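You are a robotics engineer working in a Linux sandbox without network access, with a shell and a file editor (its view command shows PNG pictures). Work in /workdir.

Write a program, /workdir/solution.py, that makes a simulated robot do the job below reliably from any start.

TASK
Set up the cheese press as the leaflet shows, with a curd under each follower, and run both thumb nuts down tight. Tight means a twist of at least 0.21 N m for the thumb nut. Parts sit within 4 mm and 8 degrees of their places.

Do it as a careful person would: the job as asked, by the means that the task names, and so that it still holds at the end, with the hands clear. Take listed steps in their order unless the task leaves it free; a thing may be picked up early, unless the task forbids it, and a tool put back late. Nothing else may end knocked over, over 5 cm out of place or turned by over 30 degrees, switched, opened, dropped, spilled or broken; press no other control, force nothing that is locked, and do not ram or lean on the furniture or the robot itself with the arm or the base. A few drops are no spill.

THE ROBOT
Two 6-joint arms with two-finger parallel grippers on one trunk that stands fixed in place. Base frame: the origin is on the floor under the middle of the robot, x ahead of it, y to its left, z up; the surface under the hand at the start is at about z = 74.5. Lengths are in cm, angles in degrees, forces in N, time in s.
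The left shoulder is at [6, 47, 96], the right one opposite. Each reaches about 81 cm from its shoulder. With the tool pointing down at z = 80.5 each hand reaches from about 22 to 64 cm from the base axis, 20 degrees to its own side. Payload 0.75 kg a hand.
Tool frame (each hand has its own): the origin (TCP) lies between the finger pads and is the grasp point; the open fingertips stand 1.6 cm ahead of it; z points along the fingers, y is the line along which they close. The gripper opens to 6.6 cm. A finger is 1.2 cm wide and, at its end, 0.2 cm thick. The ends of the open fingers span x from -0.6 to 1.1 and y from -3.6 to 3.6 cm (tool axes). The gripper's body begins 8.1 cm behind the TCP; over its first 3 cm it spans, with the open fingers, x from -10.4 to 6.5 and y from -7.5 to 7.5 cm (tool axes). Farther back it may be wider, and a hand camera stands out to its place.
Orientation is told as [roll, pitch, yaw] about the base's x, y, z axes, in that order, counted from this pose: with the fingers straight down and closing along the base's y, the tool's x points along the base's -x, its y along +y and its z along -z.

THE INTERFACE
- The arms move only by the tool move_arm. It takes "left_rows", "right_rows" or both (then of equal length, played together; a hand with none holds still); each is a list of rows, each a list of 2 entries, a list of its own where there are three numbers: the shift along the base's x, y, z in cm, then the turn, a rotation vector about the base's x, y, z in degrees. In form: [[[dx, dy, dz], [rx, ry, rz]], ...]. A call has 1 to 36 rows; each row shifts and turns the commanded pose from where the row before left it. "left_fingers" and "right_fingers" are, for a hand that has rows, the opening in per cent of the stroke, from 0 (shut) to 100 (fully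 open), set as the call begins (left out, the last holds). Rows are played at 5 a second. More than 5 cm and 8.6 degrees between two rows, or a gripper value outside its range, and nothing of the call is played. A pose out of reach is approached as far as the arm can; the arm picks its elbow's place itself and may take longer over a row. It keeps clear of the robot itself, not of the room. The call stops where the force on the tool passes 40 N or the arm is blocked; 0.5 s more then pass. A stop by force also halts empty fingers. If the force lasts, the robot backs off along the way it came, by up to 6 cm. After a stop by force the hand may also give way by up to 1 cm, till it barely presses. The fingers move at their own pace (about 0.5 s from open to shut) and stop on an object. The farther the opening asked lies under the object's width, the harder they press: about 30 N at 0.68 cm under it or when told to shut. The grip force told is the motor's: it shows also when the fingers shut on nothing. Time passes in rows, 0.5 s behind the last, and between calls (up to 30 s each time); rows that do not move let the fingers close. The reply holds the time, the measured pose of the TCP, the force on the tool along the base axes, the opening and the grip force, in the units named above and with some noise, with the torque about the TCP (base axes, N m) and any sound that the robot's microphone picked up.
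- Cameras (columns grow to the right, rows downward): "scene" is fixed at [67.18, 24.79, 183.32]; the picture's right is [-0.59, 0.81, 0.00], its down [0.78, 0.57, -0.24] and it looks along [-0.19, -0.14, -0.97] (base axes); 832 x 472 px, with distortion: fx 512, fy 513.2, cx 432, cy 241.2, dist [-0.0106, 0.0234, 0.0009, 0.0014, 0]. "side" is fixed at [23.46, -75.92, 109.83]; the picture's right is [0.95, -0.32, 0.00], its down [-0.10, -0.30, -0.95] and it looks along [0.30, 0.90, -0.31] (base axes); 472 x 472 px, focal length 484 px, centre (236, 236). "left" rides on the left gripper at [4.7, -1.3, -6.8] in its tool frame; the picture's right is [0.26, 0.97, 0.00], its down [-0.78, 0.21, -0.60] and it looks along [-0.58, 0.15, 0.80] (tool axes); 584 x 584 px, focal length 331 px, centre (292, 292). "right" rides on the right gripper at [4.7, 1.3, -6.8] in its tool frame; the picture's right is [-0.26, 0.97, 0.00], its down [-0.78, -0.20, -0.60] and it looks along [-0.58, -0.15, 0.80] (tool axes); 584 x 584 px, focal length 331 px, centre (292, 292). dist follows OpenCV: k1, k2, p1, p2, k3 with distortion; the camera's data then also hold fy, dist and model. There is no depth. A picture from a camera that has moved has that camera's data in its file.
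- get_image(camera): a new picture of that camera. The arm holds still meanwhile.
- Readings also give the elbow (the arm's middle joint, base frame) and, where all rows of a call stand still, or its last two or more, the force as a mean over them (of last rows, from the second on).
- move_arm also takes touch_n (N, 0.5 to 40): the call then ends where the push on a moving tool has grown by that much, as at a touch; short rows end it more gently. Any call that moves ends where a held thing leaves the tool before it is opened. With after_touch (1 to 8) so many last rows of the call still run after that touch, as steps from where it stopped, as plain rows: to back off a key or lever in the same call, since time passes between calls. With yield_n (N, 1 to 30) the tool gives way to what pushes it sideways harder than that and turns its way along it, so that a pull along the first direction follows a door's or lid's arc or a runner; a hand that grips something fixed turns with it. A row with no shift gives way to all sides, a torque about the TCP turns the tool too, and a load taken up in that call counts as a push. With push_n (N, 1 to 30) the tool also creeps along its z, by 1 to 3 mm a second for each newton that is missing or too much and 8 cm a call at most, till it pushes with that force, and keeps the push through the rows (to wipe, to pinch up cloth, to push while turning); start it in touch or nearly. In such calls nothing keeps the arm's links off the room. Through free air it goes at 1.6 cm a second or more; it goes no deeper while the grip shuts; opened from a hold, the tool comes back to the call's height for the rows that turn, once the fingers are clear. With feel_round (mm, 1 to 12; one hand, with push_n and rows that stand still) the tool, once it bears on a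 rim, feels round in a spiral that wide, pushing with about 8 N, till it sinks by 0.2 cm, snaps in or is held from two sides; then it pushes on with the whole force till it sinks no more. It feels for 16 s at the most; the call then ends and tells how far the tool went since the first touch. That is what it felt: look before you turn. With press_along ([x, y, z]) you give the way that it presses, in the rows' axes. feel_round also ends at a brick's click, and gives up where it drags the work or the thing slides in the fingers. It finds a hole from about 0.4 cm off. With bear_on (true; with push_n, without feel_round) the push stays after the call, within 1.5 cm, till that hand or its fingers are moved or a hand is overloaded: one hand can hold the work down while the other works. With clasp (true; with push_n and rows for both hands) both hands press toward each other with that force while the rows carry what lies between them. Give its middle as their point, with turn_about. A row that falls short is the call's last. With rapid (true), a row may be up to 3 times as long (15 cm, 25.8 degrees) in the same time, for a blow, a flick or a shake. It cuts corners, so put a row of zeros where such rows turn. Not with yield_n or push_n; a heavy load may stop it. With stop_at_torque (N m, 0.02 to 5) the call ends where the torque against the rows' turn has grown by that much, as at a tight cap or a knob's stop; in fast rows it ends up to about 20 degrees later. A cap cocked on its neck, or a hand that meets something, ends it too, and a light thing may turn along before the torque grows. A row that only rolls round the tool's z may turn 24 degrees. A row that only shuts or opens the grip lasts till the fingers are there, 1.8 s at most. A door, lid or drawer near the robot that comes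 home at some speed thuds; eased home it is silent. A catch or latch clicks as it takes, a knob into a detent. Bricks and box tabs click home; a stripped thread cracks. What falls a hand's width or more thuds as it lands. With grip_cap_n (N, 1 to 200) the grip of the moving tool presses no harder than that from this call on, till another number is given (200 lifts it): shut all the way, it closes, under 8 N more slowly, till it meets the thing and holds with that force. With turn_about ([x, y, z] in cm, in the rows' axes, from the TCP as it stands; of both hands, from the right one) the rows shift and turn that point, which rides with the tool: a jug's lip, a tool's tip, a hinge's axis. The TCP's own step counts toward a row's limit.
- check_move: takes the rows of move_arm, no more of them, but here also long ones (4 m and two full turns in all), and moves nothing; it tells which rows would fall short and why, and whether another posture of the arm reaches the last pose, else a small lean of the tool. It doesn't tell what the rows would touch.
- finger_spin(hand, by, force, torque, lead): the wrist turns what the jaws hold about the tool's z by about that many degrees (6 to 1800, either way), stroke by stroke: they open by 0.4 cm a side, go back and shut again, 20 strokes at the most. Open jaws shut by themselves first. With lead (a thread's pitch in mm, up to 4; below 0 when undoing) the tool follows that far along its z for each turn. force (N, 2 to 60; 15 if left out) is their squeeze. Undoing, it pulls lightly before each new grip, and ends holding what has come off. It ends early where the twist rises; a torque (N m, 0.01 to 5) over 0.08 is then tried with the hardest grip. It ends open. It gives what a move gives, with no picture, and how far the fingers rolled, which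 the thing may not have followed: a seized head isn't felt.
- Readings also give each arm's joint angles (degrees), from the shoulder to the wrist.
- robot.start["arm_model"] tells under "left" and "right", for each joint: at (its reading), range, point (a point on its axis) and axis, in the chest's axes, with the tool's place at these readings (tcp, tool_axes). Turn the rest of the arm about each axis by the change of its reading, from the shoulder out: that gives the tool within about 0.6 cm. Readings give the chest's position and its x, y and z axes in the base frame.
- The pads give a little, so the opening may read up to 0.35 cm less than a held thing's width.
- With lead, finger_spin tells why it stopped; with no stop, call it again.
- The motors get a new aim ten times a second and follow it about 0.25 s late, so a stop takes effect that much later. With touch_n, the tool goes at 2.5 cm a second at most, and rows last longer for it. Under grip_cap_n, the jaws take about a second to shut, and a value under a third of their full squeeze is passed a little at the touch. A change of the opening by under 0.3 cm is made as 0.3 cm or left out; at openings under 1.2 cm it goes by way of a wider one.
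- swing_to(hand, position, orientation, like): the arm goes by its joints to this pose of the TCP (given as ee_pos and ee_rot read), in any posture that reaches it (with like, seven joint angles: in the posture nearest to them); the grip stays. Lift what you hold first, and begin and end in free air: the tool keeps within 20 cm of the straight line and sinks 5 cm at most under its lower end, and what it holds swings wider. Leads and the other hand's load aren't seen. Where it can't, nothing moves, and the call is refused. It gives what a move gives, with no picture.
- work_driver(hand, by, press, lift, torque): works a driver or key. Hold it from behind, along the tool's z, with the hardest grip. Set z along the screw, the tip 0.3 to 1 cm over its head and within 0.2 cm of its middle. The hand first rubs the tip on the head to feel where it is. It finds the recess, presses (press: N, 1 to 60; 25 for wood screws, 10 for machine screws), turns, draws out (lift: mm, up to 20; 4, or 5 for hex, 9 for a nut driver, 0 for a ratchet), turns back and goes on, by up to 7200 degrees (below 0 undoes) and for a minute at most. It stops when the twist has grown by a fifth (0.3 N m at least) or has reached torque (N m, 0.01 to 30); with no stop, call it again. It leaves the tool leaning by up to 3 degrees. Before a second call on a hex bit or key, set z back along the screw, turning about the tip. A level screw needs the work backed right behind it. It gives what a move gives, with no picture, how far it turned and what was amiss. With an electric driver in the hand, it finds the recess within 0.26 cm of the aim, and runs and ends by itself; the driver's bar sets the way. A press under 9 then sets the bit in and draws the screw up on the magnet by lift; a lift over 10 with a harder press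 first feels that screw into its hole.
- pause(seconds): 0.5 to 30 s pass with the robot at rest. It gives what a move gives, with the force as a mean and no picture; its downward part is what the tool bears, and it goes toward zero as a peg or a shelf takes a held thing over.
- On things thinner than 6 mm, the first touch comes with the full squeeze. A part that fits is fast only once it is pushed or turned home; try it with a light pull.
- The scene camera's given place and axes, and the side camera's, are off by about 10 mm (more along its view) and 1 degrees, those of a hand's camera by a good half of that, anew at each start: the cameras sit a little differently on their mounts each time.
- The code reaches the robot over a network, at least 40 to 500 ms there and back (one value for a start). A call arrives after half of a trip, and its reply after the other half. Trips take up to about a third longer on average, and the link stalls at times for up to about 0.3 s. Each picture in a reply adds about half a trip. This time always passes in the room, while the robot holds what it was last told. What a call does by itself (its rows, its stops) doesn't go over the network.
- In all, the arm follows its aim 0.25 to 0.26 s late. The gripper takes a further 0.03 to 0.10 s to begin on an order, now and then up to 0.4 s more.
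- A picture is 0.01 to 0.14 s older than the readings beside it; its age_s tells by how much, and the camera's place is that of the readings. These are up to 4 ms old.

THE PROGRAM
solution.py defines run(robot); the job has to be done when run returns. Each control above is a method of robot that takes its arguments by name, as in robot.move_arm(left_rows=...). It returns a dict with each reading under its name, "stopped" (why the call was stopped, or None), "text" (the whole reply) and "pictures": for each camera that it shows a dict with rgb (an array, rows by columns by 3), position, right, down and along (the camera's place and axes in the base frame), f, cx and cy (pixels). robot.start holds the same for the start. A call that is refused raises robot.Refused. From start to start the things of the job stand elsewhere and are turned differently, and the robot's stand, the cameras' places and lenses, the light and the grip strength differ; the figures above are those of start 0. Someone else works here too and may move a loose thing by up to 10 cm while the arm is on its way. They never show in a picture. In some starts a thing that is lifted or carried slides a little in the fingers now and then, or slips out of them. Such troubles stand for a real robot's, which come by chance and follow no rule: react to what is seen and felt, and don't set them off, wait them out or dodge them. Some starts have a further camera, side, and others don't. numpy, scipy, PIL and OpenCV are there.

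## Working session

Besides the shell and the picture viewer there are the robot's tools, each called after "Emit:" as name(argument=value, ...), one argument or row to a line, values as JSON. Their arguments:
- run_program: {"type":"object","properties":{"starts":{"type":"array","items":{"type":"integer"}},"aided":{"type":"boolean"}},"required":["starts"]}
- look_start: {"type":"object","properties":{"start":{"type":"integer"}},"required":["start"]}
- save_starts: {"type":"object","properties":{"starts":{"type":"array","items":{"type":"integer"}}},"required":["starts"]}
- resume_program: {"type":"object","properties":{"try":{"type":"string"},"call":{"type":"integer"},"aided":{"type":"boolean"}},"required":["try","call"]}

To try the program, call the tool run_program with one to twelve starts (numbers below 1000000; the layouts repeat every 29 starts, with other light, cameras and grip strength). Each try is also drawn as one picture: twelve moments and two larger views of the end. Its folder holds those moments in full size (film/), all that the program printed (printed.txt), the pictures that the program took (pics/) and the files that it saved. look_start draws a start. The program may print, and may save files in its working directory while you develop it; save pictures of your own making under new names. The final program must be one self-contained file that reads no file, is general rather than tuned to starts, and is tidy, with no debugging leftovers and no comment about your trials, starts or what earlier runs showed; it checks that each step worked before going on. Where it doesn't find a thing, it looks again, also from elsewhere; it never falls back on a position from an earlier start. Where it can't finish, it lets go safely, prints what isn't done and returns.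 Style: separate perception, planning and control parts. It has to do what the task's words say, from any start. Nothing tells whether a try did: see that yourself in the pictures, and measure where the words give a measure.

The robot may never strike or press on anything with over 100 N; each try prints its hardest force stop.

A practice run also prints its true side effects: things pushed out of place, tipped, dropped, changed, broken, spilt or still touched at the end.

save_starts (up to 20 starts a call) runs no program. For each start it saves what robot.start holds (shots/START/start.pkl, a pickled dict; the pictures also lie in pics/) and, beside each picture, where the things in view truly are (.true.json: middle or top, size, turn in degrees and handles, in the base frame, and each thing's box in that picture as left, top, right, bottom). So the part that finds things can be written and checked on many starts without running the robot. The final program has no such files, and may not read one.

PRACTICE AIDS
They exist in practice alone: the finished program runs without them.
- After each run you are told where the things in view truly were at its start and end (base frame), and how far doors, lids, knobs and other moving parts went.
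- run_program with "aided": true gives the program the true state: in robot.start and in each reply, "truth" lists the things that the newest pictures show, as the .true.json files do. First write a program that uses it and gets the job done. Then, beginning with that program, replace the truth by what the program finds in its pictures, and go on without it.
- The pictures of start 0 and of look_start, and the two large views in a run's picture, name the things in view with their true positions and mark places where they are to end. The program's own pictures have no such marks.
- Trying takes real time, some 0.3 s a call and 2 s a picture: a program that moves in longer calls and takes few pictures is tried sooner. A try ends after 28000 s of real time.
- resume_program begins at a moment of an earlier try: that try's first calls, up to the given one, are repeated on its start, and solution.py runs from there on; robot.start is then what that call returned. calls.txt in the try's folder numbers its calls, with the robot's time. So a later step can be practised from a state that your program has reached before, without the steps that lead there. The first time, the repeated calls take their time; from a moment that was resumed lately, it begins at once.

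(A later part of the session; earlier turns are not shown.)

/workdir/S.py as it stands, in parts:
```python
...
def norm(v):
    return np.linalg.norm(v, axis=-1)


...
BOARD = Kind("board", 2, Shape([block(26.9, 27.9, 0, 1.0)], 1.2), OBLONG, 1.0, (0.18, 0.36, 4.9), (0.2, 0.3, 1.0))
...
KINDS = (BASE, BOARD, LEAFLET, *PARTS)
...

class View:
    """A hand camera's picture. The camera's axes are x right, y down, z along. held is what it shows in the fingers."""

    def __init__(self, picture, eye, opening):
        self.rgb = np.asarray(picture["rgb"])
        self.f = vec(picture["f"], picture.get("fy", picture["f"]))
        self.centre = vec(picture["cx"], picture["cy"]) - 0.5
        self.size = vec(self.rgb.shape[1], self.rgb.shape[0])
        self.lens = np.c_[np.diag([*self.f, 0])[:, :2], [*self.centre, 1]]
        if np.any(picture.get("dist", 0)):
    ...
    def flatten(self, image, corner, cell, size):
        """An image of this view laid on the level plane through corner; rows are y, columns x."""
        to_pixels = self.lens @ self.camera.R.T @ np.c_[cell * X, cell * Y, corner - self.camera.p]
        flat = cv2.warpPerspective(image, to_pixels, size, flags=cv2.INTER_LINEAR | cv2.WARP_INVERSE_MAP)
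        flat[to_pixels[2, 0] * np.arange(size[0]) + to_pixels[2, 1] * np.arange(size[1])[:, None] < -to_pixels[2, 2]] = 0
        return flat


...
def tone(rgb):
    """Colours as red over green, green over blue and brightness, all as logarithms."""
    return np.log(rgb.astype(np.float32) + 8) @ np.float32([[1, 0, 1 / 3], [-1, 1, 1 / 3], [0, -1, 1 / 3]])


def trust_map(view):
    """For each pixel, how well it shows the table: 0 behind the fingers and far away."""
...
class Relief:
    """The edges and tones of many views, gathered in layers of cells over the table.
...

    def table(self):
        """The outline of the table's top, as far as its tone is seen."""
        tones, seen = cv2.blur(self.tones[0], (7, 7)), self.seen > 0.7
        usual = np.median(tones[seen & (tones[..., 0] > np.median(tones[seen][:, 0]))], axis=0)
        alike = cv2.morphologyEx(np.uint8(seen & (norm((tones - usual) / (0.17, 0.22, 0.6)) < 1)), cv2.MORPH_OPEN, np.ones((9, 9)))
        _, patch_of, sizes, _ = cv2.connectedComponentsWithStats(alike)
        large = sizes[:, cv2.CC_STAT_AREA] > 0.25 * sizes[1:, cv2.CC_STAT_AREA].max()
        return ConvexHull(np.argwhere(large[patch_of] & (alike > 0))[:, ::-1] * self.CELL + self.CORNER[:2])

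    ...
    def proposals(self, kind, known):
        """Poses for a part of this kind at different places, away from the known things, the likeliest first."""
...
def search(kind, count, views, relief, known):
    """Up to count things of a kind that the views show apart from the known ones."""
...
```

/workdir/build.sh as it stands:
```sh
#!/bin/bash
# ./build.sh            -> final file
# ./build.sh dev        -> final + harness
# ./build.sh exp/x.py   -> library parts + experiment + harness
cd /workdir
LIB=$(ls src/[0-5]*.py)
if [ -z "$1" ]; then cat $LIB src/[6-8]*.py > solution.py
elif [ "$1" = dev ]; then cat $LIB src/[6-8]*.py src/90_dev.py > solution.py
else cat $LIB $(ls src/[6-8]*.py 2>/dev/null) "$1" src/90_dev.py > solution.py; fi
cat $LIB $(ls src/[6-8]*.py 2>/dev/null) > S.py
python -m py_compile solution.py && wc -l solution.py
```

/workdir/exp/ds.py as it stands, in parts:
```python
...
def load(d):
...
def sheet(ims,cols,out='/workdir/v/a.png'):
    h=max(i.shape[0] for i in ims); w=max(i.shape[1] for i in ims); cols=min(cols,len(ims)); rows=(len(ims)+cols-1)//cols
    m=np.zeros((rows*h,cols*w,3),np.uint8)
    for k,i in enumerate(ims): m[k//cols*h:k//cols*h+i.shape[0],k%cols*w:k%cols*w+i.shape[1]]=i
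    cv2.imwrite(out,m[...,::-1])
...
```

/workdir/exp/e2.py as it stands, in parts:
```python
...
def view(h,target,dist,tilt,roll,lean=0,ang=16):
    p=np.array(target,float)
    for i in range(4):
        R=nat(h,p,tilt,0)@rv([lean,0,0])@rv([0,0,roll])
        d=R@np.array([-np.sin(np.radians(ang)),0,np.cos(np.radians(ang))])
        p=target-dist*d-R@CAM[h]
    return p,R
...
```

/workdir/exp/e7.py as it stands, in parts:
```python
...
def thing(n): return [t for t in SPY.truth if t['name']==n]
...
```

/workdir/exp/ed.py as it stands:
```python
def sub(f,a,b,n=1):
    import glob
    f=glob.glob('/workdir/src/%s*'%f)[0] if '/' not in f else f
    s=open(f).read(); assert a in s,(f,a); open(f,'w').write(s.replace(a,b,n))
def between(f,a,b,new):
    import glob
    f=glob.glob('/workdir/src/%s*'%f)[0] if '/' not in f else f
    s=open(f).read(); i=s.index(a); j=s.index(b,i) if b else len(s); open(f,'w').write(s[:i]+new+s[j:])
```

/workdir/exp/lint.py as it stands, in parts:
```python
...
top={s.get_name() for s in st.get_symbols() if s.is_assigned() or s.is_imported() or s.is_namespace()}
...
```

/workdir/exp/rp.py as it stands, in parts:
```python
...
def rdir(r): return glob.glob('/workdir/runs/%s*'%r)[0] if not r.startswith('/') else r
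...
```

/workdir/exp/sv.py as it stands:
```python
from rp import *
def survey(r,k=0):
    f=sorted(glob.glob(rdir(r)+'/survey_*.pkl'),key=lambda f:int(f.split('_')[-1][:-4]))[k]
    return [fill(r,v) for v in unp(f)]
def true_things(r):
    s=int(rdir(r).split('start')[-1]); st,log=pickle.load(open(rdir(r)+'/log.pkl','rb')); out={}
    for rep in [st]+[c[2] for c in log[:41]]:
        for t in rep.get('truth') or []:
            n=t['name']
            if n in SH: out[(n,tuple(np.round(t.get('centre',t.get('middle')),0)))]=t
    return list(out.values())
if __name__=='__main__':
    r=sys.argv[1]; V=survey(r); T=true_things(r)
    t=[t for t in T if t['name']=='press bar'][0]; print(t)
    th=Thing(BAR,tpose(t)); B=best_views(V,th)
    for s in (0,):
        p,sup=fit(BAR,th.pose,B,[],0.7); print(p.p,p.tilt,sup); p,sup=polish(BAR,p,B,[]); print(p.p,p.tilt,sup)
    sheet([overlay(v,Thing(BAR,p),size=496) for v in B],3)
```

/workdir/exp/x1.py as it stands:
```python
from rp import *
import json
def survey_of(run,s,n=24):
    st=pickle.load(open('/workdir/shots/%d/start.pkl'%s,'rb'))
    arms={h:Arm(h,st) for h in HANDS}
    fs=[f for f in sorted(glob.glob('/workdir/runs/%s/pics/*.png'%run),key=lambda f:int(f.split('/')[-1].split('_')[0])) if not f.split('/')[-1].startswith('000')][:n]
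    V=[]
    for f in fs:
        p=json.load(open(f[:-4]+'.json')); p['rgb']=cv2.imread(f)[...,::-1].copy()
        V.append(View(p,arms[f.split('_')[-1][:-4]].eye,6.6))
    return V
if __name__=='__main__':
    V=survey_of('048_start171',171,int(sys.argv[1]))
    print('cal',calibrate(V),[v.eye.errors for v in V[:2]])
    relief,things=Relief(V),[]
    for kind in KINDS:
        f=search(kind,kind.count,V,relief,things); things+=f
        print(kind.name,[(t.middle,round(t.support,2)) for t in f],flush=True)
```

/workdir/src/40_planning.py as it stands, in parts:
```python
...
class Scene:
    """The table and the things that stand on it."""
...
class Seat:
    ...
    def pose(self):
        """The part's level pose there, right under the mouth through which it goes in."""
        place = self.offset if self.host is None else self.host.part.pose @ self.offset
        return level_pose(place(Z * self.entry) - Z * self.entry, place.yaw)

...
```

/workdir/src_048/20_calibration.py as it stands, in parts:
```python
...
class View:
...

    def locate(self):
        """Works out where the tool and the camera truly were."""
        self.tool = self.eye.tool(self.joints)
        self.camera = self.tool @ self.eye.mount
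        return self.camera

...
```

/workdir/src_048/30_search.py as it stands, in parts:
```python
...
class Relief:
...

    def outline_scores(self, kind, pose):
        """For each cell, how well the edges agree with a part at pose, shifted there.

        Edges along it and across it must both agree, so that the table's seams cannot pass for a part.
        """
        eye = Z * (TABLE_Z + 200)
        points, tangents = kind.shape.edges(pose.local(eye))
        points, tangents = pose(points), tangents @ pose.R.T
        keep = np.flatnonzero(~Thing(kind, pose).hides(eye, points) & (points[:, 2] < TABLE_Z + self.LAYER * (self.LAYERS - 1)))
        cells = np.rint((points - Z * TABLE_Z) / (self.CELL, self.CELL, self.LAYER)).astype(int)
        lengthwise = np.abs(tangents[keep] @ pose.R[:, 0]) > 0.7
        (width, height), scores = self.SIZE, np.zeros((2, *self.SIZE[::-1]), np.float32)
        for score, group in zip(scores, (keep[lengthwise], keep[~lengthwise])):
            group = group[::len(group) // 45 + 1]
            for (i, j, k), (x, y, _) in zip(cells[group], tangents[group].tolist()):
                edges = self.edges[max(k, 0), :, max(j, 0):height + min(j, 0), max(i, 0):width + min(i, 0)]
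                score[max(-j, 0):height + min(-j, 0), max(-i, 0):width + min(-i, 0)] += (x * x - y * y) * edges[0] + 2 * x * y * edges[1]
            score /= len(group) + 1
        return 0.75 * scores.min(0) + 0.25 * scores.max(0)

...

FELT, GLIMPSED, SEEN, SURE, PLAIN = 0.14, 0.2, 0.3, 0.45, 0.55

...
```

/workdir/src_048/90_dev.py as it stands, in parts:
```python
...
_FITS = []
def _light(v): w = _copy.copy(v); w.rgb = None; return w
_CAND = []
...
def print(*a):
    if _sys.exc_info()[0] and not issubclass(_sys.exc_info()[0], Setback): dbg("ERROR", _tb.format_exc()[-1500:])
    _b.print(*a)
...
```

View /workdir/v/a.png

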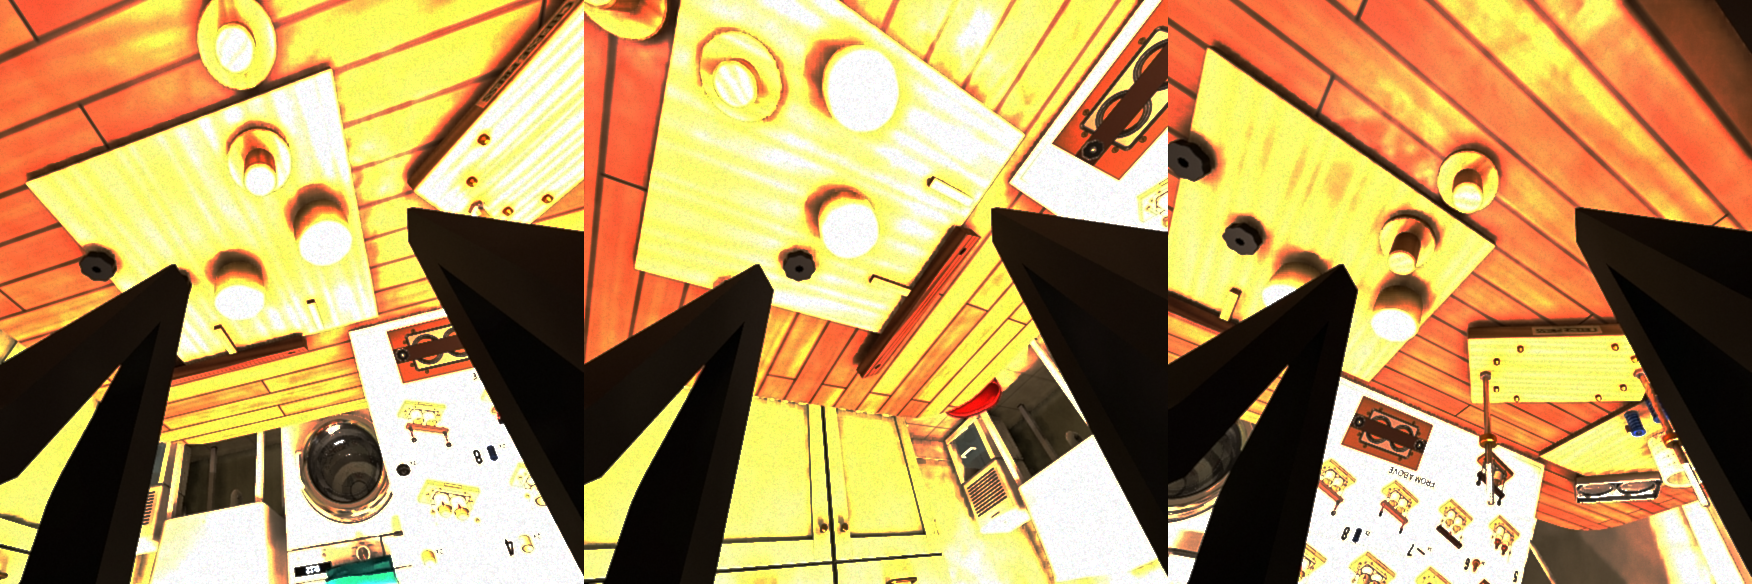

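```bash
cd /workdir && python - <<'E'
import cv2,glob,numpy as np
np.set_printoptions(precision=2,suppress=True,linewidth=200)
R=[]
for d in sorted(glob.glob('runs/036_*')+glob.glob('runs/04[178]_*'))+glob.glob('runs/0*_start5'):
    for h in ('left','right'):
        fs=sorted(glob.glob(d+'/pics/*_%s.png'%h),key=lambda f:int(f.split('/')[-1].split('_')[0]))[:90]
        if len(fs)<10: continue
        s=[]
        for f in fs:
            a=cv2.imread(f,cv2.IMREAD_REDUCED_COLOR_4); g=a[...,1]; s.append((g>240).sum()/(a.max(-1)>60).sum())
        R.append((np.median(s),d[5:],h,np.percentile(s,[0,10,50,90,100]),s[0]))
R.sort(key=lambda r:-r[0])
for r in R[:10]+R[45:48]: print(r[1],r[2],r[3],'first %.2f'%r[4])
print('max over the rest',max(r[3][-1] for r in R[10:]), max(r[4] for r in R[10:]))
E
grep -n "\.rgb" src/[0-8]*.py
```

```text
048_start171 right [0.14 0.51 0.63 0.73 0.77] first 0.60
036_start89 right [0.04 0.15 0.3  0.49 0.66] first 0.23
028_start5 left [0.02 0.12 0.2  0.34 0.4 ] first 0.22
031_start5 left [0.02 0.1  0.18 0.27 0.41] first 0.22
027_start5 left [0.06 0.11 0.18 0.34 0.43] first 0.22
033_start5 left [0.03 0.07 0.17 0.31 0.4 ] first 0.22
048_start171 left [0.   0.02 0.1  0.2  0.31] first 0.15
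047_start124 right [0.   0.01 0.09 0.2  0.32] first 0.15
041_start108 left [0.   0.02 0.09 0.21 0.36] first 0.19
041_start114 left [0.   0.01 0.07 0.16 0.24] first 0.16
036_start85 left [0.   0.   0.01 0.08 0.26] first 0.06
041_start106 left [0.   0.   0.01 0.12 0.15] first 0.14
041_start111 left [0.   0.   0.01 0.13 0.42] first 0.13
max over the rest 0.48955117549275706 0.20554272517321015
src/20_calibration.py:17:        self.rgb = np.asarray(picture["rgb"])
src/20_calibration.py:20:        self.size = vec(self.rgb.shape[1], self.rgb.shape[0])
src/20_calibration.py:23:            self.rgb = cv2.undistort(self.rgb, self.lens, np.asarray(picture["dist"], float))
src/20_calibration.py:88:    flat = view.flatten(view.rgb, corner, 1 / scale, (2 * extent * scale,) * 2)
src/25_fit.py:51:    colours = cv2.remap(view.rgb, places, None, cv2.INTER_LINEAR, borderMode=cv2.BORDER_REPLICATE)
src/30_search.py:14:    return cv2.resize(trust, view.rgb.shape[1::-1])
src/30_search.py:29:            image = np.dstack([cv2.GaussianBlur(view.rgb.astype(np.float32), (0, 0), 1.1), trust_map(view)])
```

```bash
cd /workdir && export OMP_NUM_THREADS=1 && PYTHONPATH=exp python - <<'E'
from ed import *
sub('20','''class View:
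    """A hand camera's picture.''','''def spread_highlights(rgb):
    """A picture with its lightest shades drawn apart, as far as it is washed out."""
    washed_out = np.sum(rgb[..., 1] > 240) / max(np.sum(rgb.max(2) > 60), 1)
    share, shades = np.clip(1.5 * (washed_out - 0.25), 0, 0.6), np.linspace(0, 1, 256)
    return np.uint8(np.rint(255 * ((1 - share) * shades + share * shades ** 16)))[rgb]


class View:
    """A hand camera's picture.''')
sub('20','self.rgb = np.asarray(picture["rgb"])','self.rgb = spread_highlights(np.asarray(picture["rgb"]))')
E
./build.sh dev; python - <<'E'
import pickle; p=pickle.load(open('/workdir/shots/171/start.pkl','rb'))['pictures']['right']['rgb']; print(type(p),p.dtype,p.shape)
E
sed -i "s/^    relief,things=Relief(V),\[\]/    relief,things=Relief(V),[]; tb=relief.table(); print('table',tb.min_bound,tb.max_bound)/" exp/x1.py; python exp/x1.py 24; grep -h "table" runs/041_start142/dev.txt | head -2
```

```text
2476 solution.py
<class 'numpy.ndarray'> uint8 (584, 584, 3)
cal 197 [array([-0.53, -0.02,  0.12,  1.43, -0.82,  0.87,  0.5 , -0.23, -0.38,  0.52,  0.7 ,  0.04, -0.02, -0.  , -0.  ]), array([ 0.6 ,  0.02,  0.14, -1.52, -1.01, -4.35,  0.14,  0.  ,  0.23,  0.01, -0.14, -0.17, -0.03,  0.  ,  0.  ])]
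table [ 20. -27.] [81.75 65.  ]
base [(array([48.2 ,  7.56, 83.31]), np.float64(0.59))]
board [(array([ 53.73, -23.92,  74.98]), np.float64(0.65)), (array([53.99, 36.97, 74.83]), np.float64(0.62))]
leaflet [(array([71.92,  6.35, 78.45]), np.float64(0.56))]
whey pan [(array([66.41, 42.35, 75.85]), np.float64(0.63))]
mold [(array([50.49, 35.46, 78.35]), np.float64(0.62)), (array([47.64, 44.94, 78.56]), np.float64(0.5))]
curd [(array([ 51.81, -14.45,  77.61]), np.float64(0.54)), (array([ 55.75, -24.45,  77.61]), np.float64(0.44))]
follower [(array([ 36.41, -16.56,  76.81]), np.float64(0.59)), (array([ 44.33, -17.84,  77.78]), np.float64(0.56))]
bar [(array([ 68.53, -32.3 ,  76.03]), np.float64(0.52))]
spring [(array([45.54, 23.91, 77.  ]), np.float64(0.75)), (array([49.64, 24.64, 76.98]), np.float64(0.75))]
thumb nut [(array([ 53.58, -30.84,  76.24]), np.float64(0.69)), (array([ 48.67, -36.57,  76.29]), np.float64(0.66))]
  table [ 20.25 -56.  ] [81.75 65.  ]
```

Emit:
run_program(
  starts=[171,89],
  aided=true,
)

```text
start 171: the program ran to its end; ended at 626 s after 281 calls; force stops 0; side effects: none; picture: runs/050_start171/film.png
truly, at the start (base frame, cm): cheese press base middle [48.0, 7.5, 83.3], turned -50.0 degrees; whey pan middle [66.1, 42.3, 76.3], turned -40.0 degrees; cheese mold middle [47.5, 44.8, 78.5], turned -85.0 degrees; cheese curd middle [51.6, -14.5, 77.5], turned 175.0 degrees; follower middle [36.2, -16.6, 76.7], turned -7.0 degrees; cheese mold middle [50.3, 35.4, 78.5], turned -90.0 degrees; cheese curd middle [55.5, -24.5, 77.5], turned -90.0 degrees; follower middle [44.1, -17.9, 77.7], turned -173.0 degrees; press bar middle [68.3, -32.4, 76.0], turned -90.0 degrees; press spring middle [49.4, 24.6, 77.0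], turned -27.0 degrees; press spring middle [45.4, 23.8, 77.0], turned 40.0 degrees; thumb nut middle [53.3, -30.9, 76.3], turned 84.0 degrees; thumb nut middle [48.4, -36.6, 76.3], turned -162.0 degrees; second cheese press parts board middle [53.5, -24.0, 75.4], turned -90.0 degrees; first cheese press parts board middle [53.8, 36.9, 75.6], turned -90.0 degrees
truly, at the end (base frame, cm): cheese press base middle [31.9, 2.0, 83.3], turned -70.0 degrees; whey pan middle [31.9, 2.0, 77.8], turned -71.0 degrees; cheese mold middle [33.1, -1.5, 80.4], turned 125.0 degrees; cheese curd middle [30.6, 5.7, 79.8], turned 136.0 degrees; follower middle [33.1, -1.6, 84.0], turned -24.0 degrees; cheese mold middle [30.6, 5.5, 80.4], turned 91.0 degrees; cheese curd middle [32.9, -1.7, 79.8], turned -79.0 degrees; follower middle [30.5, 5.5, 84.0], turned -70.0 degrees; press bar middle [68.1, -31.8, 76.1], turned -90.0 degrees; press spring middle [49.4, 24.6, 77.0], turned -27.0 degrees; press spring middle [45.4, 23.8, 77.0], turned 40.0 degrees; thumb nut middle [53.3, -30.9, 76.3], turned 84.0 degrees; thumb nut middle [48.4, -36.6, 76.3], turned -162.0 degrees; first cheese press parts board middle [53.8, 36.9, 75.6], turned -90.0 degrees; second cheese press parts board middle [53.5, -24.0, 75.4], turned -90.0 degrees
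Setback: no arm can bring a bar to its place
Setback: there is no room to set the bar down
Setback: there is no room to set the bar down
Setback: there is no room to set the bar down
Setback: there is no room to set the bar down
Setback: there is no room to set the bar down
Setback: there is no room to set the bar down
Not done: a bar is not in its place; a spring is not in its place; a spring is not in its place; a thumb nut is not in its place; a thumb nut is not in its place; the thumb nuts are not both known to be tight

start 89: the program ran to its end; ended at 1210 s after 583 calls; force stops 0; side effects: none; picture: runs/050_start89/film.png
truly, at the start (base frame, cm): cheese press base middle [52.4, 2.4, 83.3], turned -172.0 degrees; whey pan middle [60.0, 40.4, 76.3], turned -95.0 degrees; cheese mold middle [49.4, 49.5, 78.1], turned -158.0 degrees; cheese curd middle [62.5, -12.5, 77.5], turned 129.0 degrees; follower middle [43.5, -12.0, 77.7], turned 63.0 degrees; cheese mold middle [50.0, 32.5, 78.5], turned -90.0 degrees; cheese curd middle [55.5, -24.5, 77.5], turned -90.0 degrees; follower middle [47.0, -24.0, 77.7], turned 154.0 degrees; press bar middle [66.0, -32.8, 76.8], turned 99.0 degrees; press spring middle [54.9, 24.8, 77.0], turned 129.0 degrees; press spring middle [35.0, 23.0, 76.0], turned 135.0 degrees; thumb nut middle [51.0, -38.3, 75.8], turned -179.0 degrees; thumb nut middle [44.5, -38.6, 75.5], turned 23.0 degrees; second cheese press parts board middle [53.5, -24.0, 75.4], turned -90.0 degrees; first cheese press parts board middle [53.5, 34.0, 75.6], turned -90.0 degrees
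truly, at the end (base frame, cm): cheese press base middle [31.5, -0.3, 83.3], turned -111.0 degrees; whey pan middle [31.5, -0.2, 77.8], turned 69.0 degrees; cheese mold middle [32.8, 3.2, 80.4], turned 136.0 degrees; cheese curd middle [32.7, 3.1, 79.8], turned -134.0 degrees; follower middle [30.2, -3.6, 84.0], turned -27.0 degrees; cheese mold middle [30.1, -3.7, 80.4], turned -175.0 degrees; cheese curd middle [30.0, -3.7, 79.8], turned 84.0 degrees; follower middle [32.9, 3.3, 84.0], turned 92.0 degrees; press bar middle [31.6, -0.2, 87.1], turned 69.0 degrees; press spring middle [35.0, 8.7, 89.4], turned 168.0 degrees; press spring middle [27.9, -9.3, 89.4], turned -180.0 degrees; thumb nut middle [34.9, 8.8, 91.7], turned 84.0 degrees; thumb nut middle [28.0, -9.3, 91.7], turned 39.0 degrees; first cheese press parts board middle [53.5, 34.0, 75.6], turned -90.0 degrees; second cheese press parts board middle [53.5, -24.0, 75.4], turned -90.0 degrees
The press is set up; the nuts bore 0.37 and 0.34 N m.
```

```bash
cd /workdir && export OMP_NUM_THREADS=1 && grep -n "table" src/4*.py src/[5-7]*.py | cut -c1-200; grep -h "PUT bar" runs/041_start142/dev.txt runs/041_start113/dev.txt; cat > exp/x3.py <<'E'
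from x1 import *
from sv import survey
def table_cells(views):
    flats = [view.flatten(np.dstack([tone(view.rgb), trust_map(view)]), Relief.CORNER, Relief.CELL, Relief.SIZE) for view in views]
    trusts = [cv2.erode(flat[..., 3], np.ones((3, 3)))[..., None] for flat in flats]
    tones = cv2.blur(sum(flat[..., :3] * trust for flat, trust in zip(flats, trusts)) / (sum(trusts) + 1e-6), (7, 7))
    seen = sum(trusts)[..., 0] > 0.7
    usual = np.median(tones[seen & (tones[..., 0] > np.median(tones[seen][:, 0]))], axis=0)
    alike = cv2.morphologyEx(np.uint8(seen & (norm((tones - usual) / (0.17, 0.22, 0.6)) < 1)), cv2.MORPH_OPEN, np.ones((9, 9)))
    _, patch_of, sizes, _ = cv2.connectedComponentsWithStats(alike)
    large = sizes[:, cv2.CC_STAT_AREA] > 0.25 * sizes[1:, cv2.CC_STAT_AREA].max()
    return large[patch_of] & (alike > 0)
ims=[]
for r in sys.argv[1:]:
    V=survey(r)
    for v in V: v.rgb=spread_highlights(v.rgb)
    flats=[v.flatten(np.dstack([np.float32(v.rgb),trust_map(v)]),Relief.CORNER,Relief.CELL,Relief.SIZE) for v in V]
    im=np.uint8(np.clip(sum(f[...,:3]*f[...,3:] for f in flats)/(sum(f[...,3:] for f in flats)+1e-6),0,255))
    old=table_cells(V); new=np.any([table_cells([v for v in V if v.eye is e]) for e in (V[0].eye,V[1].eye)],axis=0)
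    for m,c in ((old,(255,0,0)),(new,(0,255,0))): cv2.polylines(im,[cv2.convexHull(np.int32(np.argwhere(m)[:,::-1]))],True,c,1)
    ims.append(cv2.putText(im,r[9:],(3,16),0,.6,(0,255,255),2))
sheet(ims,7)
E
python exp/x3.py 050_start171 050_start89 047_start1{16,17,18,19,20,21,22,23,24,25,27,28}
```

```text
src/40_planning.py:16:    """The table and the things that stand on it."""
src/40_planning.py:18:    def __init__(self, table, things):
src/40_planning.py:19:        self.table, self.things = table, things
src/40_planning.py:25:        return Scene(self.table, [thing for thing in self.things if thing not in things])
src/40_planning.py:32:        """How far points lie inside the table's edge."""
src/40_planning.py:33:        return -(points[..., :2] @ self.table.equations[:, :2].T + self.table.equations[:, 2]).max(-1)
src/40_planning.py:36:        """How far points are from the table and from all things, up to reach."""
src/40_planning.py:288:    """Level poses on the table or on a board where a thing would stand clear of all others."""
src/40_planning.py:293:    loose, boards = scene.without(thing, *scene.of(BOARD)), Scene(scene.table, scene.of(BOARD))
src/40_planning.py:325:                later = Scene(scene.table, scene.without(thing).things + [there])
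src/40_planning.py:440:    """Tool poses from which an arm's camera sees its half of the table; each lap has others.
src/45_base.py:42:    """Some different poses on the bare table at which the press can be worked on, each after its cost."""
src/60_skills.py:16:        return Scene(self.scene.table, self.scene.without(*but).things + hands)
src/60_skills.py:340:        """Slides the base over the table by one collar."""
src/70_job.py:18:        """Pictures of the whole table."""
src/70_job.py:27:        """Calibrates the arms and finds the table and all that is on it."""
src/70_job.py:36:                scene = Scene(relief.table(), things)
[277 655s] PUT bar lean 89 roll 88 p [-6.72  2.    0.88] to [ 54.  -24.   75.5] RELAY cost 5.0
[297 718s] PUT bar lean 10 roll -0 p [ 0.17 -0.06  1.96] to [31.91  2.17 86.25]  cost 0.2
[300 666s] PUT bar lean 89 roll 89 p [-6.66  2.03  0.87] to [ 44.  -46.   74.5] RELAY cost 4.2
[317 705s] PUT bar lean 0 roll 0 p [ 0.26 -0.03  1.7 ] to [30.09  1.77 86.23]  cost 0.2
```

View /workdir/v/a.png

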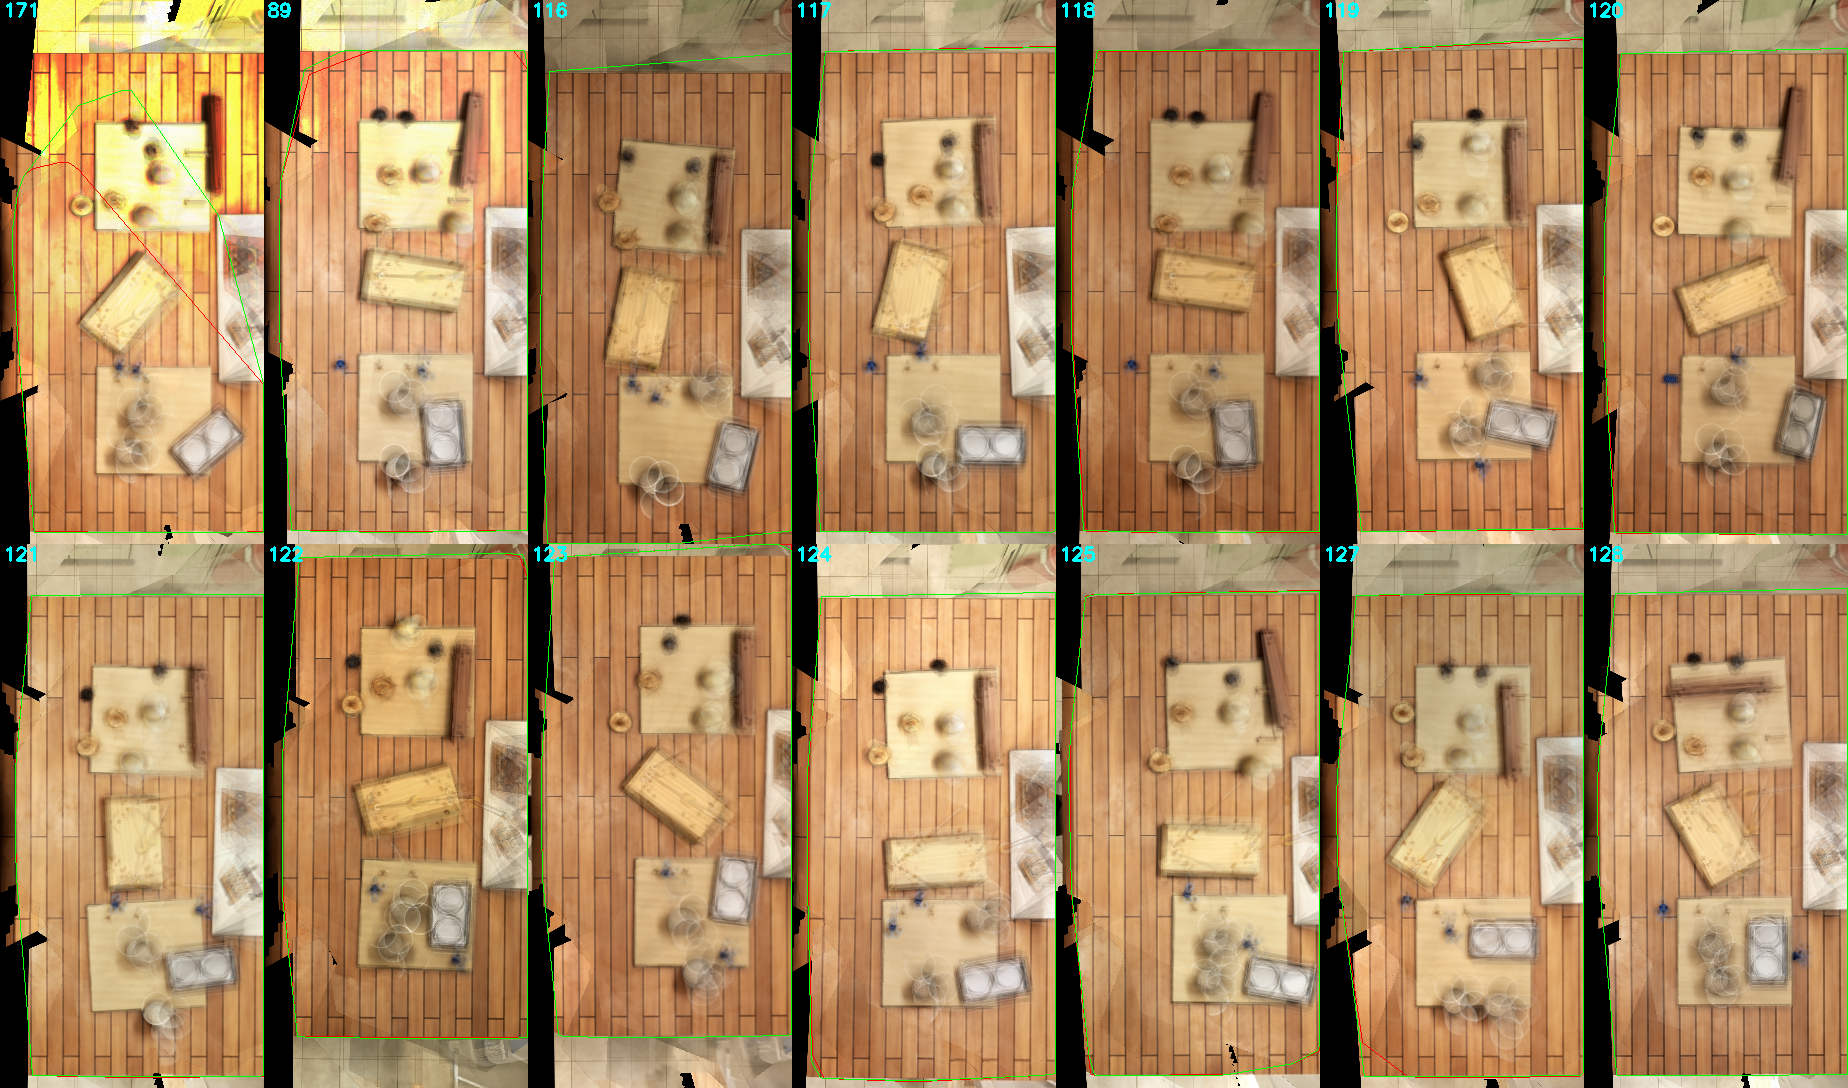

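```bash
cd /workdir && export OMP_NUM_THREADS=1 && sed -n 286,300p src/40_planning.py && sed -n 40,56p src/45_base.py && PYTHONPATH=exp python - <<'E'
from ed import *
sub('30','''    def table(self):
        """The outline of the table's top, as far as its tone is seen."""''','''    def table(self, boards):
        """The outline of the table's top, as far as its tone is seen or a board lies on it."""''')
sub('30','''        return ConvexHull(np.argwhere(large[patch_of] & (alike > 0))[:, ::-1] * self.CELL + self.CORNER[:2])''',
'''        bare = np.argwhere(large[patch_of] & (alike > 0))[:, ::-1] * self.CELL + self.CORNER[:2]
        return ConvexHull(np.vstack([bare, *(board.pose(board.shape.skin)[:, :2] for board in boards)]))''')
sub('70','scene = Scene(relief.table(), things)','scene = Scene(relief.table([thing for thing in things if thing.kind is BOARD]), things)')
E
./build.sh dev; grep -E "SETBACK|checkpoint" runs/050_start171/dev.txt | tail -14 | cut -c1-100
```

```text
def free_spots(scene, thing):
    """Level poses on the table or on a board where a thing would stand clear of all others."""
    places = np.array([(x, y, TABLE_Z) for x in range(24, 64, 2) for y in range(-50, 51, 2)], float)
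    for board in scene.of(BOARD):
        places[board.distance(places + 0.5 * Z) < 0, 2] += BOARD.shape.height
    foot = thing.shape.skin[::len(thing.shape.skin) // 60 + 1] * (1, 1, 0)
    loose, boards = scene.without(thing, *scene.of(BOARD)), Scene(scene.table, scene.of(BOARD))
    for yaw in range(0, OBLONG, 30) if thing.kind.period == OBLONG else (0,):
        feet = places[:, None] + level_pose(0 * Z, yaw)(foot)
        wider = places[:, None] + level_pose(0 * Z, yaw)(foot + unit(foot) * 1.2)
        even = np.ptp(np.sign(boards.clearance(wider * (1, 1, 0) + Z * (TABLE_Z + 0.5))), axis=1) == 0
        room = np.minimum(loose.clearance(feet + 1.2 * Z, 6, -np.inf).min(1), scene.inset(feet).min(1))
        for place, gap in zip(places[even & (room > 2.5)], room[even & (room > 2.5)]):
            yield level_pose(place, yaw), gap

def base_goals(scene, eyes, base):
    """Some different poses on the bare table at which the press can be worked on, each after its cost."""
    poses = [level_pose((x, y, base.pose.p[2]), base.pose.yaw + turn)
             for x in np.arange(27, 47, 1.0) for y in np.arange(-14, 15, 1.0) for turn in range(-120, 121, 10)]
    cost = base_awkwardness(eyes, poses)
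    cost += [0.01 * abs(wrap(pose.yaw - base.pose.yaw)) + 0.02 * norm(pose.p - base.pose.p) for pose in poses]
    order = np.argsort(cost)[:5000]
    rims = np.array([poses[i](BASE_RIM) for i in order])
    rest = scene.without(base)
    room = rest.clearance(rims, 5, -np.inf).min(1)
    parts = rest.without(*scene.of(BOARD)).clearance(rims + Z, 5, -np.inf).min(1)
    covers = [any(np.all(np.abs(poses[i].local(thing.middle))[:2] < (12, 7)) for thing in rest.things) for i in order]
    inset = scene.inset(rims).min(1)
    cost = cost[order] + 0.3 * (5 - parts) ** 2 + np.maximum(2.5 - np.minimum(room, inset), 0) ** 2
    cost[(room < 1.2) | (inset < 1.0) | covers] = np.inf
    goals = []
2477 solution.py
checkpoint 210 time 461.0 cpu 93
checkpoint 231 time 504.3 cpu 99
checkpoint 256 time 552.5 cpu 104
[268 590s] SETBACK no arm can bring a bar to its place
checkpoint 268 time 589.6 cpu 119
[269 593s] SETBACK there is no room to set the bar down
checkpoint 269 time 593.2 cpu 120
[270 596s] SETBACK there is no room to set the bar down
checkpoint 270 time 596.0 cpu 120
[271 599s] SETBACK there is no room to set the bar down
checkpoint 271 time 598.7 cpu 121
[272 602s] SETBACK there is no room to set the bar down
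[273 604s] SETBACK there is no room to set the bar down
[274 607s] SETBACK there is no room to set the bar down
```

```bash
cd /workdir && export OMP_NUM_THREADS=1 && sed -i 's/^    for v in V: v.rgb=spread_highlights(v.rgb)//' exp/x3.py && python exp/x3.py 050_start171 050_start89 047_start1{16,19,24,25,27} && cat > exp/x4.py <<'E'
from x1 import *
from sv import survey
V=survey('050_start171'); relief,things=Relief(V),[]
for v in V: v.rgb=spread_highlights(v.rgb)
for kind in KINDS:
    print(kind.name,[p(kind.shape.middle)[:2].round(0) for p in itertools.islice(relief.proposals(kind,things),4)])
    f=search(kind,kind.count,V,relief,things); things+=f
    print('    ',[(t.middle,round(t.support,2)) for t in f],flush=True)
E
python exp/x4.py
```

```text
base [array([48.,  8.]), array([49., 15.]), array([ 54., -23.]), array([60., 39.])]
     [(array([48.16,  7.54, 83.3 ]), np.float64(0.58))]
board [array([ 54., -24.]), array([54., 37.]), array([ 52., -41.]), array([56., 10.])]
     [(array([ 53.69, -23.91,  75.  ]), np.float64(0.63)), (array([53.94, 36.96, 74.86]), np.float64(0.62))]
leaflet [array([72.,  6.]), array([68.,  6.]), array([72.,  3.]), array([72., 11.])]
     [(array([71.88,  6.33, 78.44]), np.float64(0.55))]
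whey pan [array([66., 42.]), array([68., 43.]), array([66., 48.]), array([64., 41.])]
     [(array([66.37, 42.32, 75.84]), np.float64(0.63))]
mold [array([48., 45.]), array([50., 36.]), array([47., 43.]), array([52., 34.])]
     [(array([47.7 , 44.84, 78.3 ]), np.float64(0.61)), (array([50.45, 35.45, 78.37]), np.float64(0.6))]
curd [array([ 52., -14.]), array([ 56., -24.]), array([ 43., -16.]), array([ 42., -11.])]
     [(array([ 51.76, -14.45,  77.61]), np.float64(0.54)), (array([ 55.71, -24.45,  77.59]), np.float64(0.41))]
follower [array([ 36., -16.]), array([ 44., -18.]), array([50., 62.]), array([ 68., -23.])]
     [(array([ 36.36, -16.57,  76.85]), np.float64(0.6)), (array([ 44.29, -17.85,  77.85]), np.float64(0.55))]
bar [array([ 68., -32.]), array([ 68., -34.]), array([ 67., -30.]), array([21., 20.])]
     [(array([ 68.51, -32.28,  76.04]), np.float64(0.56))]
spring [array([46., 24.]), array([50., 25.]), array([ 54., -31.]), array([ 48., -37.])]
     [(array([45.51, 23.91, 77.  ]), np.float64(0.76)), (array([49.61, 24.63, 76.99]), np.float64(0.73))]
thumb nut [array([ 49., -36.]), array([ 54., -31.]), array([ 27., -28.]), array([26., 26.])]
     [(array([ 53.55, -30.83,  76.26]), np.float64(0.71)), (array([ 48.63, -36.55,  76.31]), np.float64(0.66))]
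```

View /workdir/v/a.png

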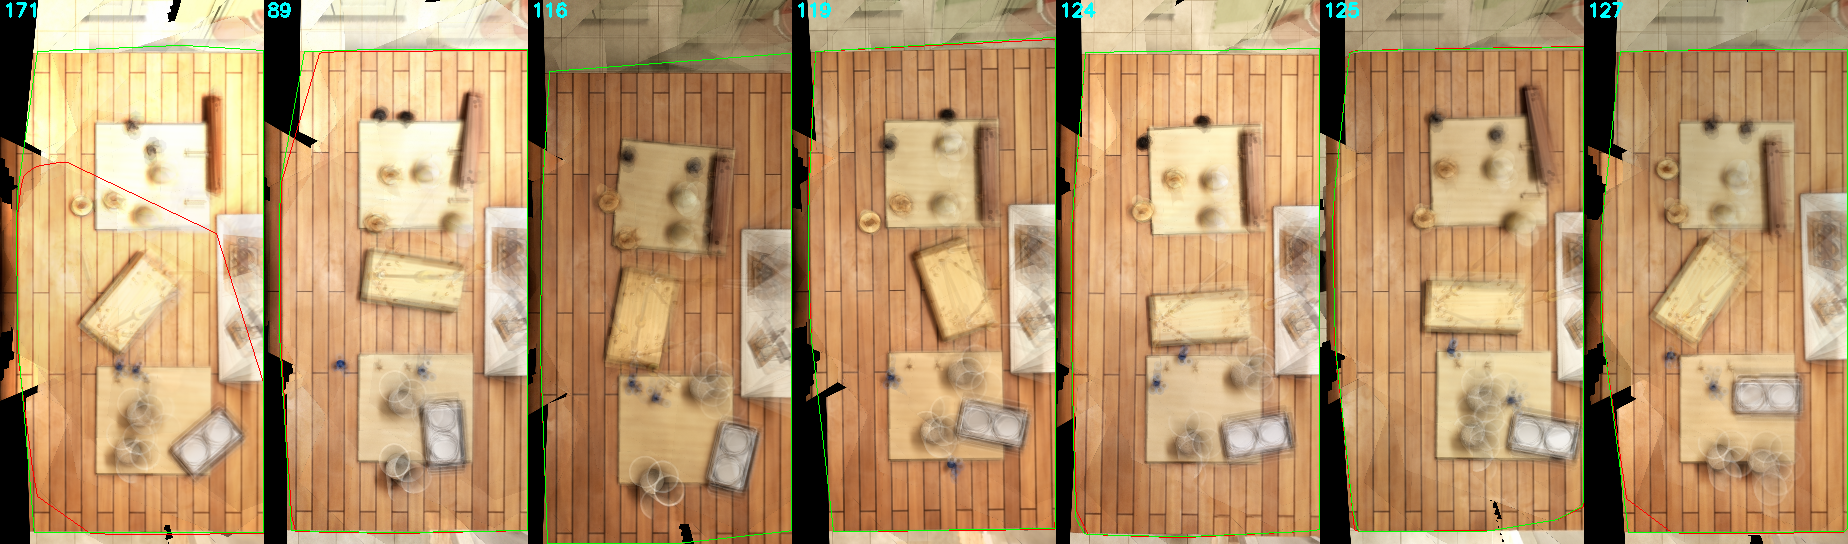

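```bash
cd /workdir && export OMP_NUM_THREADS=1 && cp src_048/20_calibration.py src_048/30_search.py src_048/70_job.py src/ && PYTHONPATH=exp python - <<'E'
from ed import *
sub('20','''    def locate(self):
        """Works out where''','''    @functools.cached_property
    def shades(self):
        """The picture with its lightest shades drawn apart, as far as it is washed out."""
        washed_out = np.sum(self.rgb[..., 1] > 240) / max(np.sum(self.rgb.max(2) > 60), 1)
        share, levels = np.clip(1.5 * (washed_out - 0.25), 0, 0.6), np.linspace(0, 1, 256)
        return np.uint8(np.rint(255 * ((1 - share) * levels + share * levels ** 16)))[self.rgb]

    def locate(self):
        """Works out where''')
sub('25','colours = cv2.remap(view.rgb, places','colours = cv2.remap(view.shades, places')
between('30','    def table(self):','    def outline_scores','')
sub('30','''FELT, GLIMPSED, SEEN''','''def bare_table(views):
    """Places at which the views of one camera show the tone of the table's top."""
    flats = [view.flatten(np.dstack([tone(view.rgb), trust_map(view)]), Relief.CORNER, Relief.CELL, Relief.SIZE) for view in views]
    trusts = [cv2.erode(flat[..., 3], np.ones((3, 3)))[..., None] for flat in flats]
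    tones = cv2.blur(sum(flat[..., :3] * trust for flat, trust in zip(flats, trusts)) / (sum(trusts) + 1e-6), (7, 7))
    seen = sum(trusts)[..., 0] > 0.7
    usual = np.median(tones[seen & (tones[..., 0] >= np.median(tones[seen][:, 0]))], axis=0)
    alike = cv2.morphologyEx(np.uint8(seen & (norm((tones - usual) / (0.17, 0.22, 0.6)) < 1)), cv2.MORPH_OPEN, np.ones((9, 9)))
    _, patch_of, sizes, _ = cv2.connectedComponentsWithStats(alike)
    large = sizes[:, cv2.CC_STAT_AREA] > 0.25 * sizes[1:, cv2.CC_STAT_AREA].max(initial=0)
    return np.argwhere(large[patch_of] & (alike > 0))[:, ::-1] * Relief.CELL + Relief.CORNER[:2]


def table_outline(views):
    """The outline of the table's top, as far as it is seen. Each camera shows it in a tone of its own."""
    eyes = dict.fromkeys(view.eye for view in views)
    return ConvexHull(np.vstack([bare_table([view for view in views if view.eye is eye]) for eye in eyes]))


FELT, GLIMPSED, SEEN''')
sub('70','Scene(relief.table(), things)','Scene(table_outline(views), things)')
sub('90','w.rgb = None; return w','w.rgb = None; vars(w).pop("shades", None); return w')
E
./build.sh && python exp/lint.py solution.py; diff -r src src_048 | head -70; ./build.sh dev; cat > exp/x5.py <<'E'
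from x1 import *
from sv import survey
for r in sys.argv[1:]:
    t=table_outline(survey(r)); old=[l for l in open(rdir(r)+'/dev.txt') if l.startswith('  table')][0].strip(); print(r,t.min_bound,t.max_bound,'area %.0f'%t.volume,'| old',old)
E
python exp/x5.py 050_start171 041_start1{05,06,07,08,09,10,11,12,13,14,15,42}
```

```text
2372 solution.py
longest 146
diff -r src/20_calibration.py src_048/20_calibration.py
28,34d27
<     @functools.cached_property
<     def shades(self):
<         """The picture with its lightest shades drawn apart, as far as it is washed out."""
<         washed_out = np.sum(self.rgb[..., 1] > 240) / max(np.sum(self.rgb.max(2) > 60), 1)
<         share, levels = np.clip(1.5 * (washed_out - 0.25), 0, 0.6), np.linspace(0, 1, 256)
<         return np.uint8(np.rint(255 * ((1 - share) * levels + share * levels ** 16)))[self.rgb]
< 
diff -r src/25_fit.py src_048/25_fit.py
51c51
<     colours = cv2.remap(view.shades, places, None, cv2.INTER_LINEAR, borderMode=cv2.BORDER_REPLICATE)
---
>     colours = cv2.remap(view.rgb, places, None, cv2.INTER_LINEAR, borderMode=cv2.BORDER_REPLICATE)
diff -r src/30_search.py src_048/30_search.py
49a50,58
>     def table(self):
>         """The outline of the table's top, as far as its tone is seen."""
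>         tones, seen = cv2.blur(self.tones[0], (7, 7)), self.seen > 0.7
>         usual = np.median(tones[seen & (tones[..., 0] > np.median(tones[seen][:, 0]))], axis=0)
>         alike = cv2.morphologyEx(np.uint8(seen & (norm((tones - usual) / (0.17, 0.22, 0.6)) < 1)), cv2.MORPH_OPEN, np.ones((9, 9)))
>         _, patch_of, sizes, _ = cv2.connectedComponentsWithStats(alike)
>         large = sizes[:, cv2.CC_STAT_AREA] > 0.25 * sizes[1:, cv2.CC_STAT_AREA].max()
>         return ConvexHull(np.argwhere(large[patch_of] & (alike > 0))[:, ::-1] * self.CELL + self.CORNER[:2])
> 
113,131d121
< 
< 
< def bare_table(views):
<     """Places at which the views of one camera show the tone of the table's top."""
<     flats = [view.flatten(np.dstack([tone(view.rgb), trust_map(view)]), Relief.CORNER, Relief.CELL, Relief.SIZE) for view in views]
<     trusts = [cv2.erode(flat[..., 3], np.ones((3, 3)))[..., None] for flat in flats]
<     tones = cv2.blur(sum(flat[..., :3] * trust for flat, trust in zip(flats, trusts)) / (sum(trusts) + 1e-6), (7, 7))
<     seen = sum(trusts)[..., 0] > 0.7
<     usual = np.median(tones[seen & (tones[..., 0] >= np.median(tones[seen][:, 0]))], axis=0)
<     alike = cv2.morphologyEx(np.uint8(seen & (norm((tones - usual) / (0.17, 0.22, 0.6)) < 1)), cv2.MORPH_OPEN, np.ones((9, 9)))
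<     _, patch_of, sizes, _ = cv2.connectedComponentsWithStats(alike)
<     large = sizes[:, cv2.CC_STAT_AREA] > 0.25 * sizes[1:, cv2.CC_STAT_AREA].max(initial=0)
<     return np.argwhere(large[patch_of] & (alike > 0))[:, ::-1] * Relief.CELL + Relief.CORNER[:2]
< 
< 
< def table_outline(views):
<     """The outline of the table's top, as far as it is seen. Each camera shows it in a tone of its own."""
<     eyes = dict.fromkeys(view.eye for view in views)
<     return ConvexHull(np.vstack([bare_table([view for view in views if view.eye is eye]) for eye in eyes]))
diff -r src/70_job.py src_048/70_job.py
36c36
<                 scene = Scene(table_outline(views), things)
---
>                 scene = Scene(relief.table(), things)
diff -r src/90_dev.py src_048/90_dev.py
49c49
< def _light(v): w = _copy.copy(v); w.rgb = None; vars(w).pop("shades", None); return w
---
> def _light(v): w = _copy.copy(v); w.rgb = None; return w
2486 solution.py
050_start171 [ 20.   -56.75] [81.75 65.  ] area 7253 | old table [ 20.   -27.25] [81.75 65.  ]
041_start105 [ 20.25 -56.75] [81.75 64.75] area 7168 | old table [ 20.25 -56.5 ] [81.75 64.75]
041_start106 [ 19.5 -58. ] [81.75 65.  ] area 7318 | old table [ 19.5  -57.75] [81.75 65.  ]
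041_start107 [ 20.   -55.75] [81.75 65.  ] area 7253 | old table [ 20.   -55.75] [81.75 65.25]
041_start108 [ 20.25 -58.  ] [81.75 65.  ] area 7292 | old table [ 20.25 -58.  ] [81.75 65.25]
041_start109 [ 20.5 -60. ] [81.75 60.75] area 7156 | old table [ 20.5 -60. ] [81.75 60.75]
041_start110 [ 20.5 -55.5] [81.75 67.75] area 7183 | old table [ 20.5 -55.5] [81.75 67.75]
041_start111 [ 20.25 -56.5 ] [81.75 64.75] area 7164 | old table [ 20.5 -56.5] [81.75 64.75]
041_start112 [ 20.75 -56.25] [81.75 64.75] area 7012 | old table [ 20.75 -56.25] [81.75 64.75]
041_start113 [ 20.   -55.75] [81.75 65.  ] area 7164 | old table [ 20.25 -55.75] [81.75 65.25]
041_start114 [ 20.   -55.75] [81.75 67.75] area 7209 | old table [ 20.   -55.25] [81.75 67.75]
041_start115 [ 20. -65.] [81.75 60.25] area 7418 | old table [ 20.  -64.5] [81.75 60.25]
041_start142 [ 20.25 -55.75] [81.75 65.  ] area 7234 | old table [ 20.25 -56.  ] [81.75 65.  ]
```

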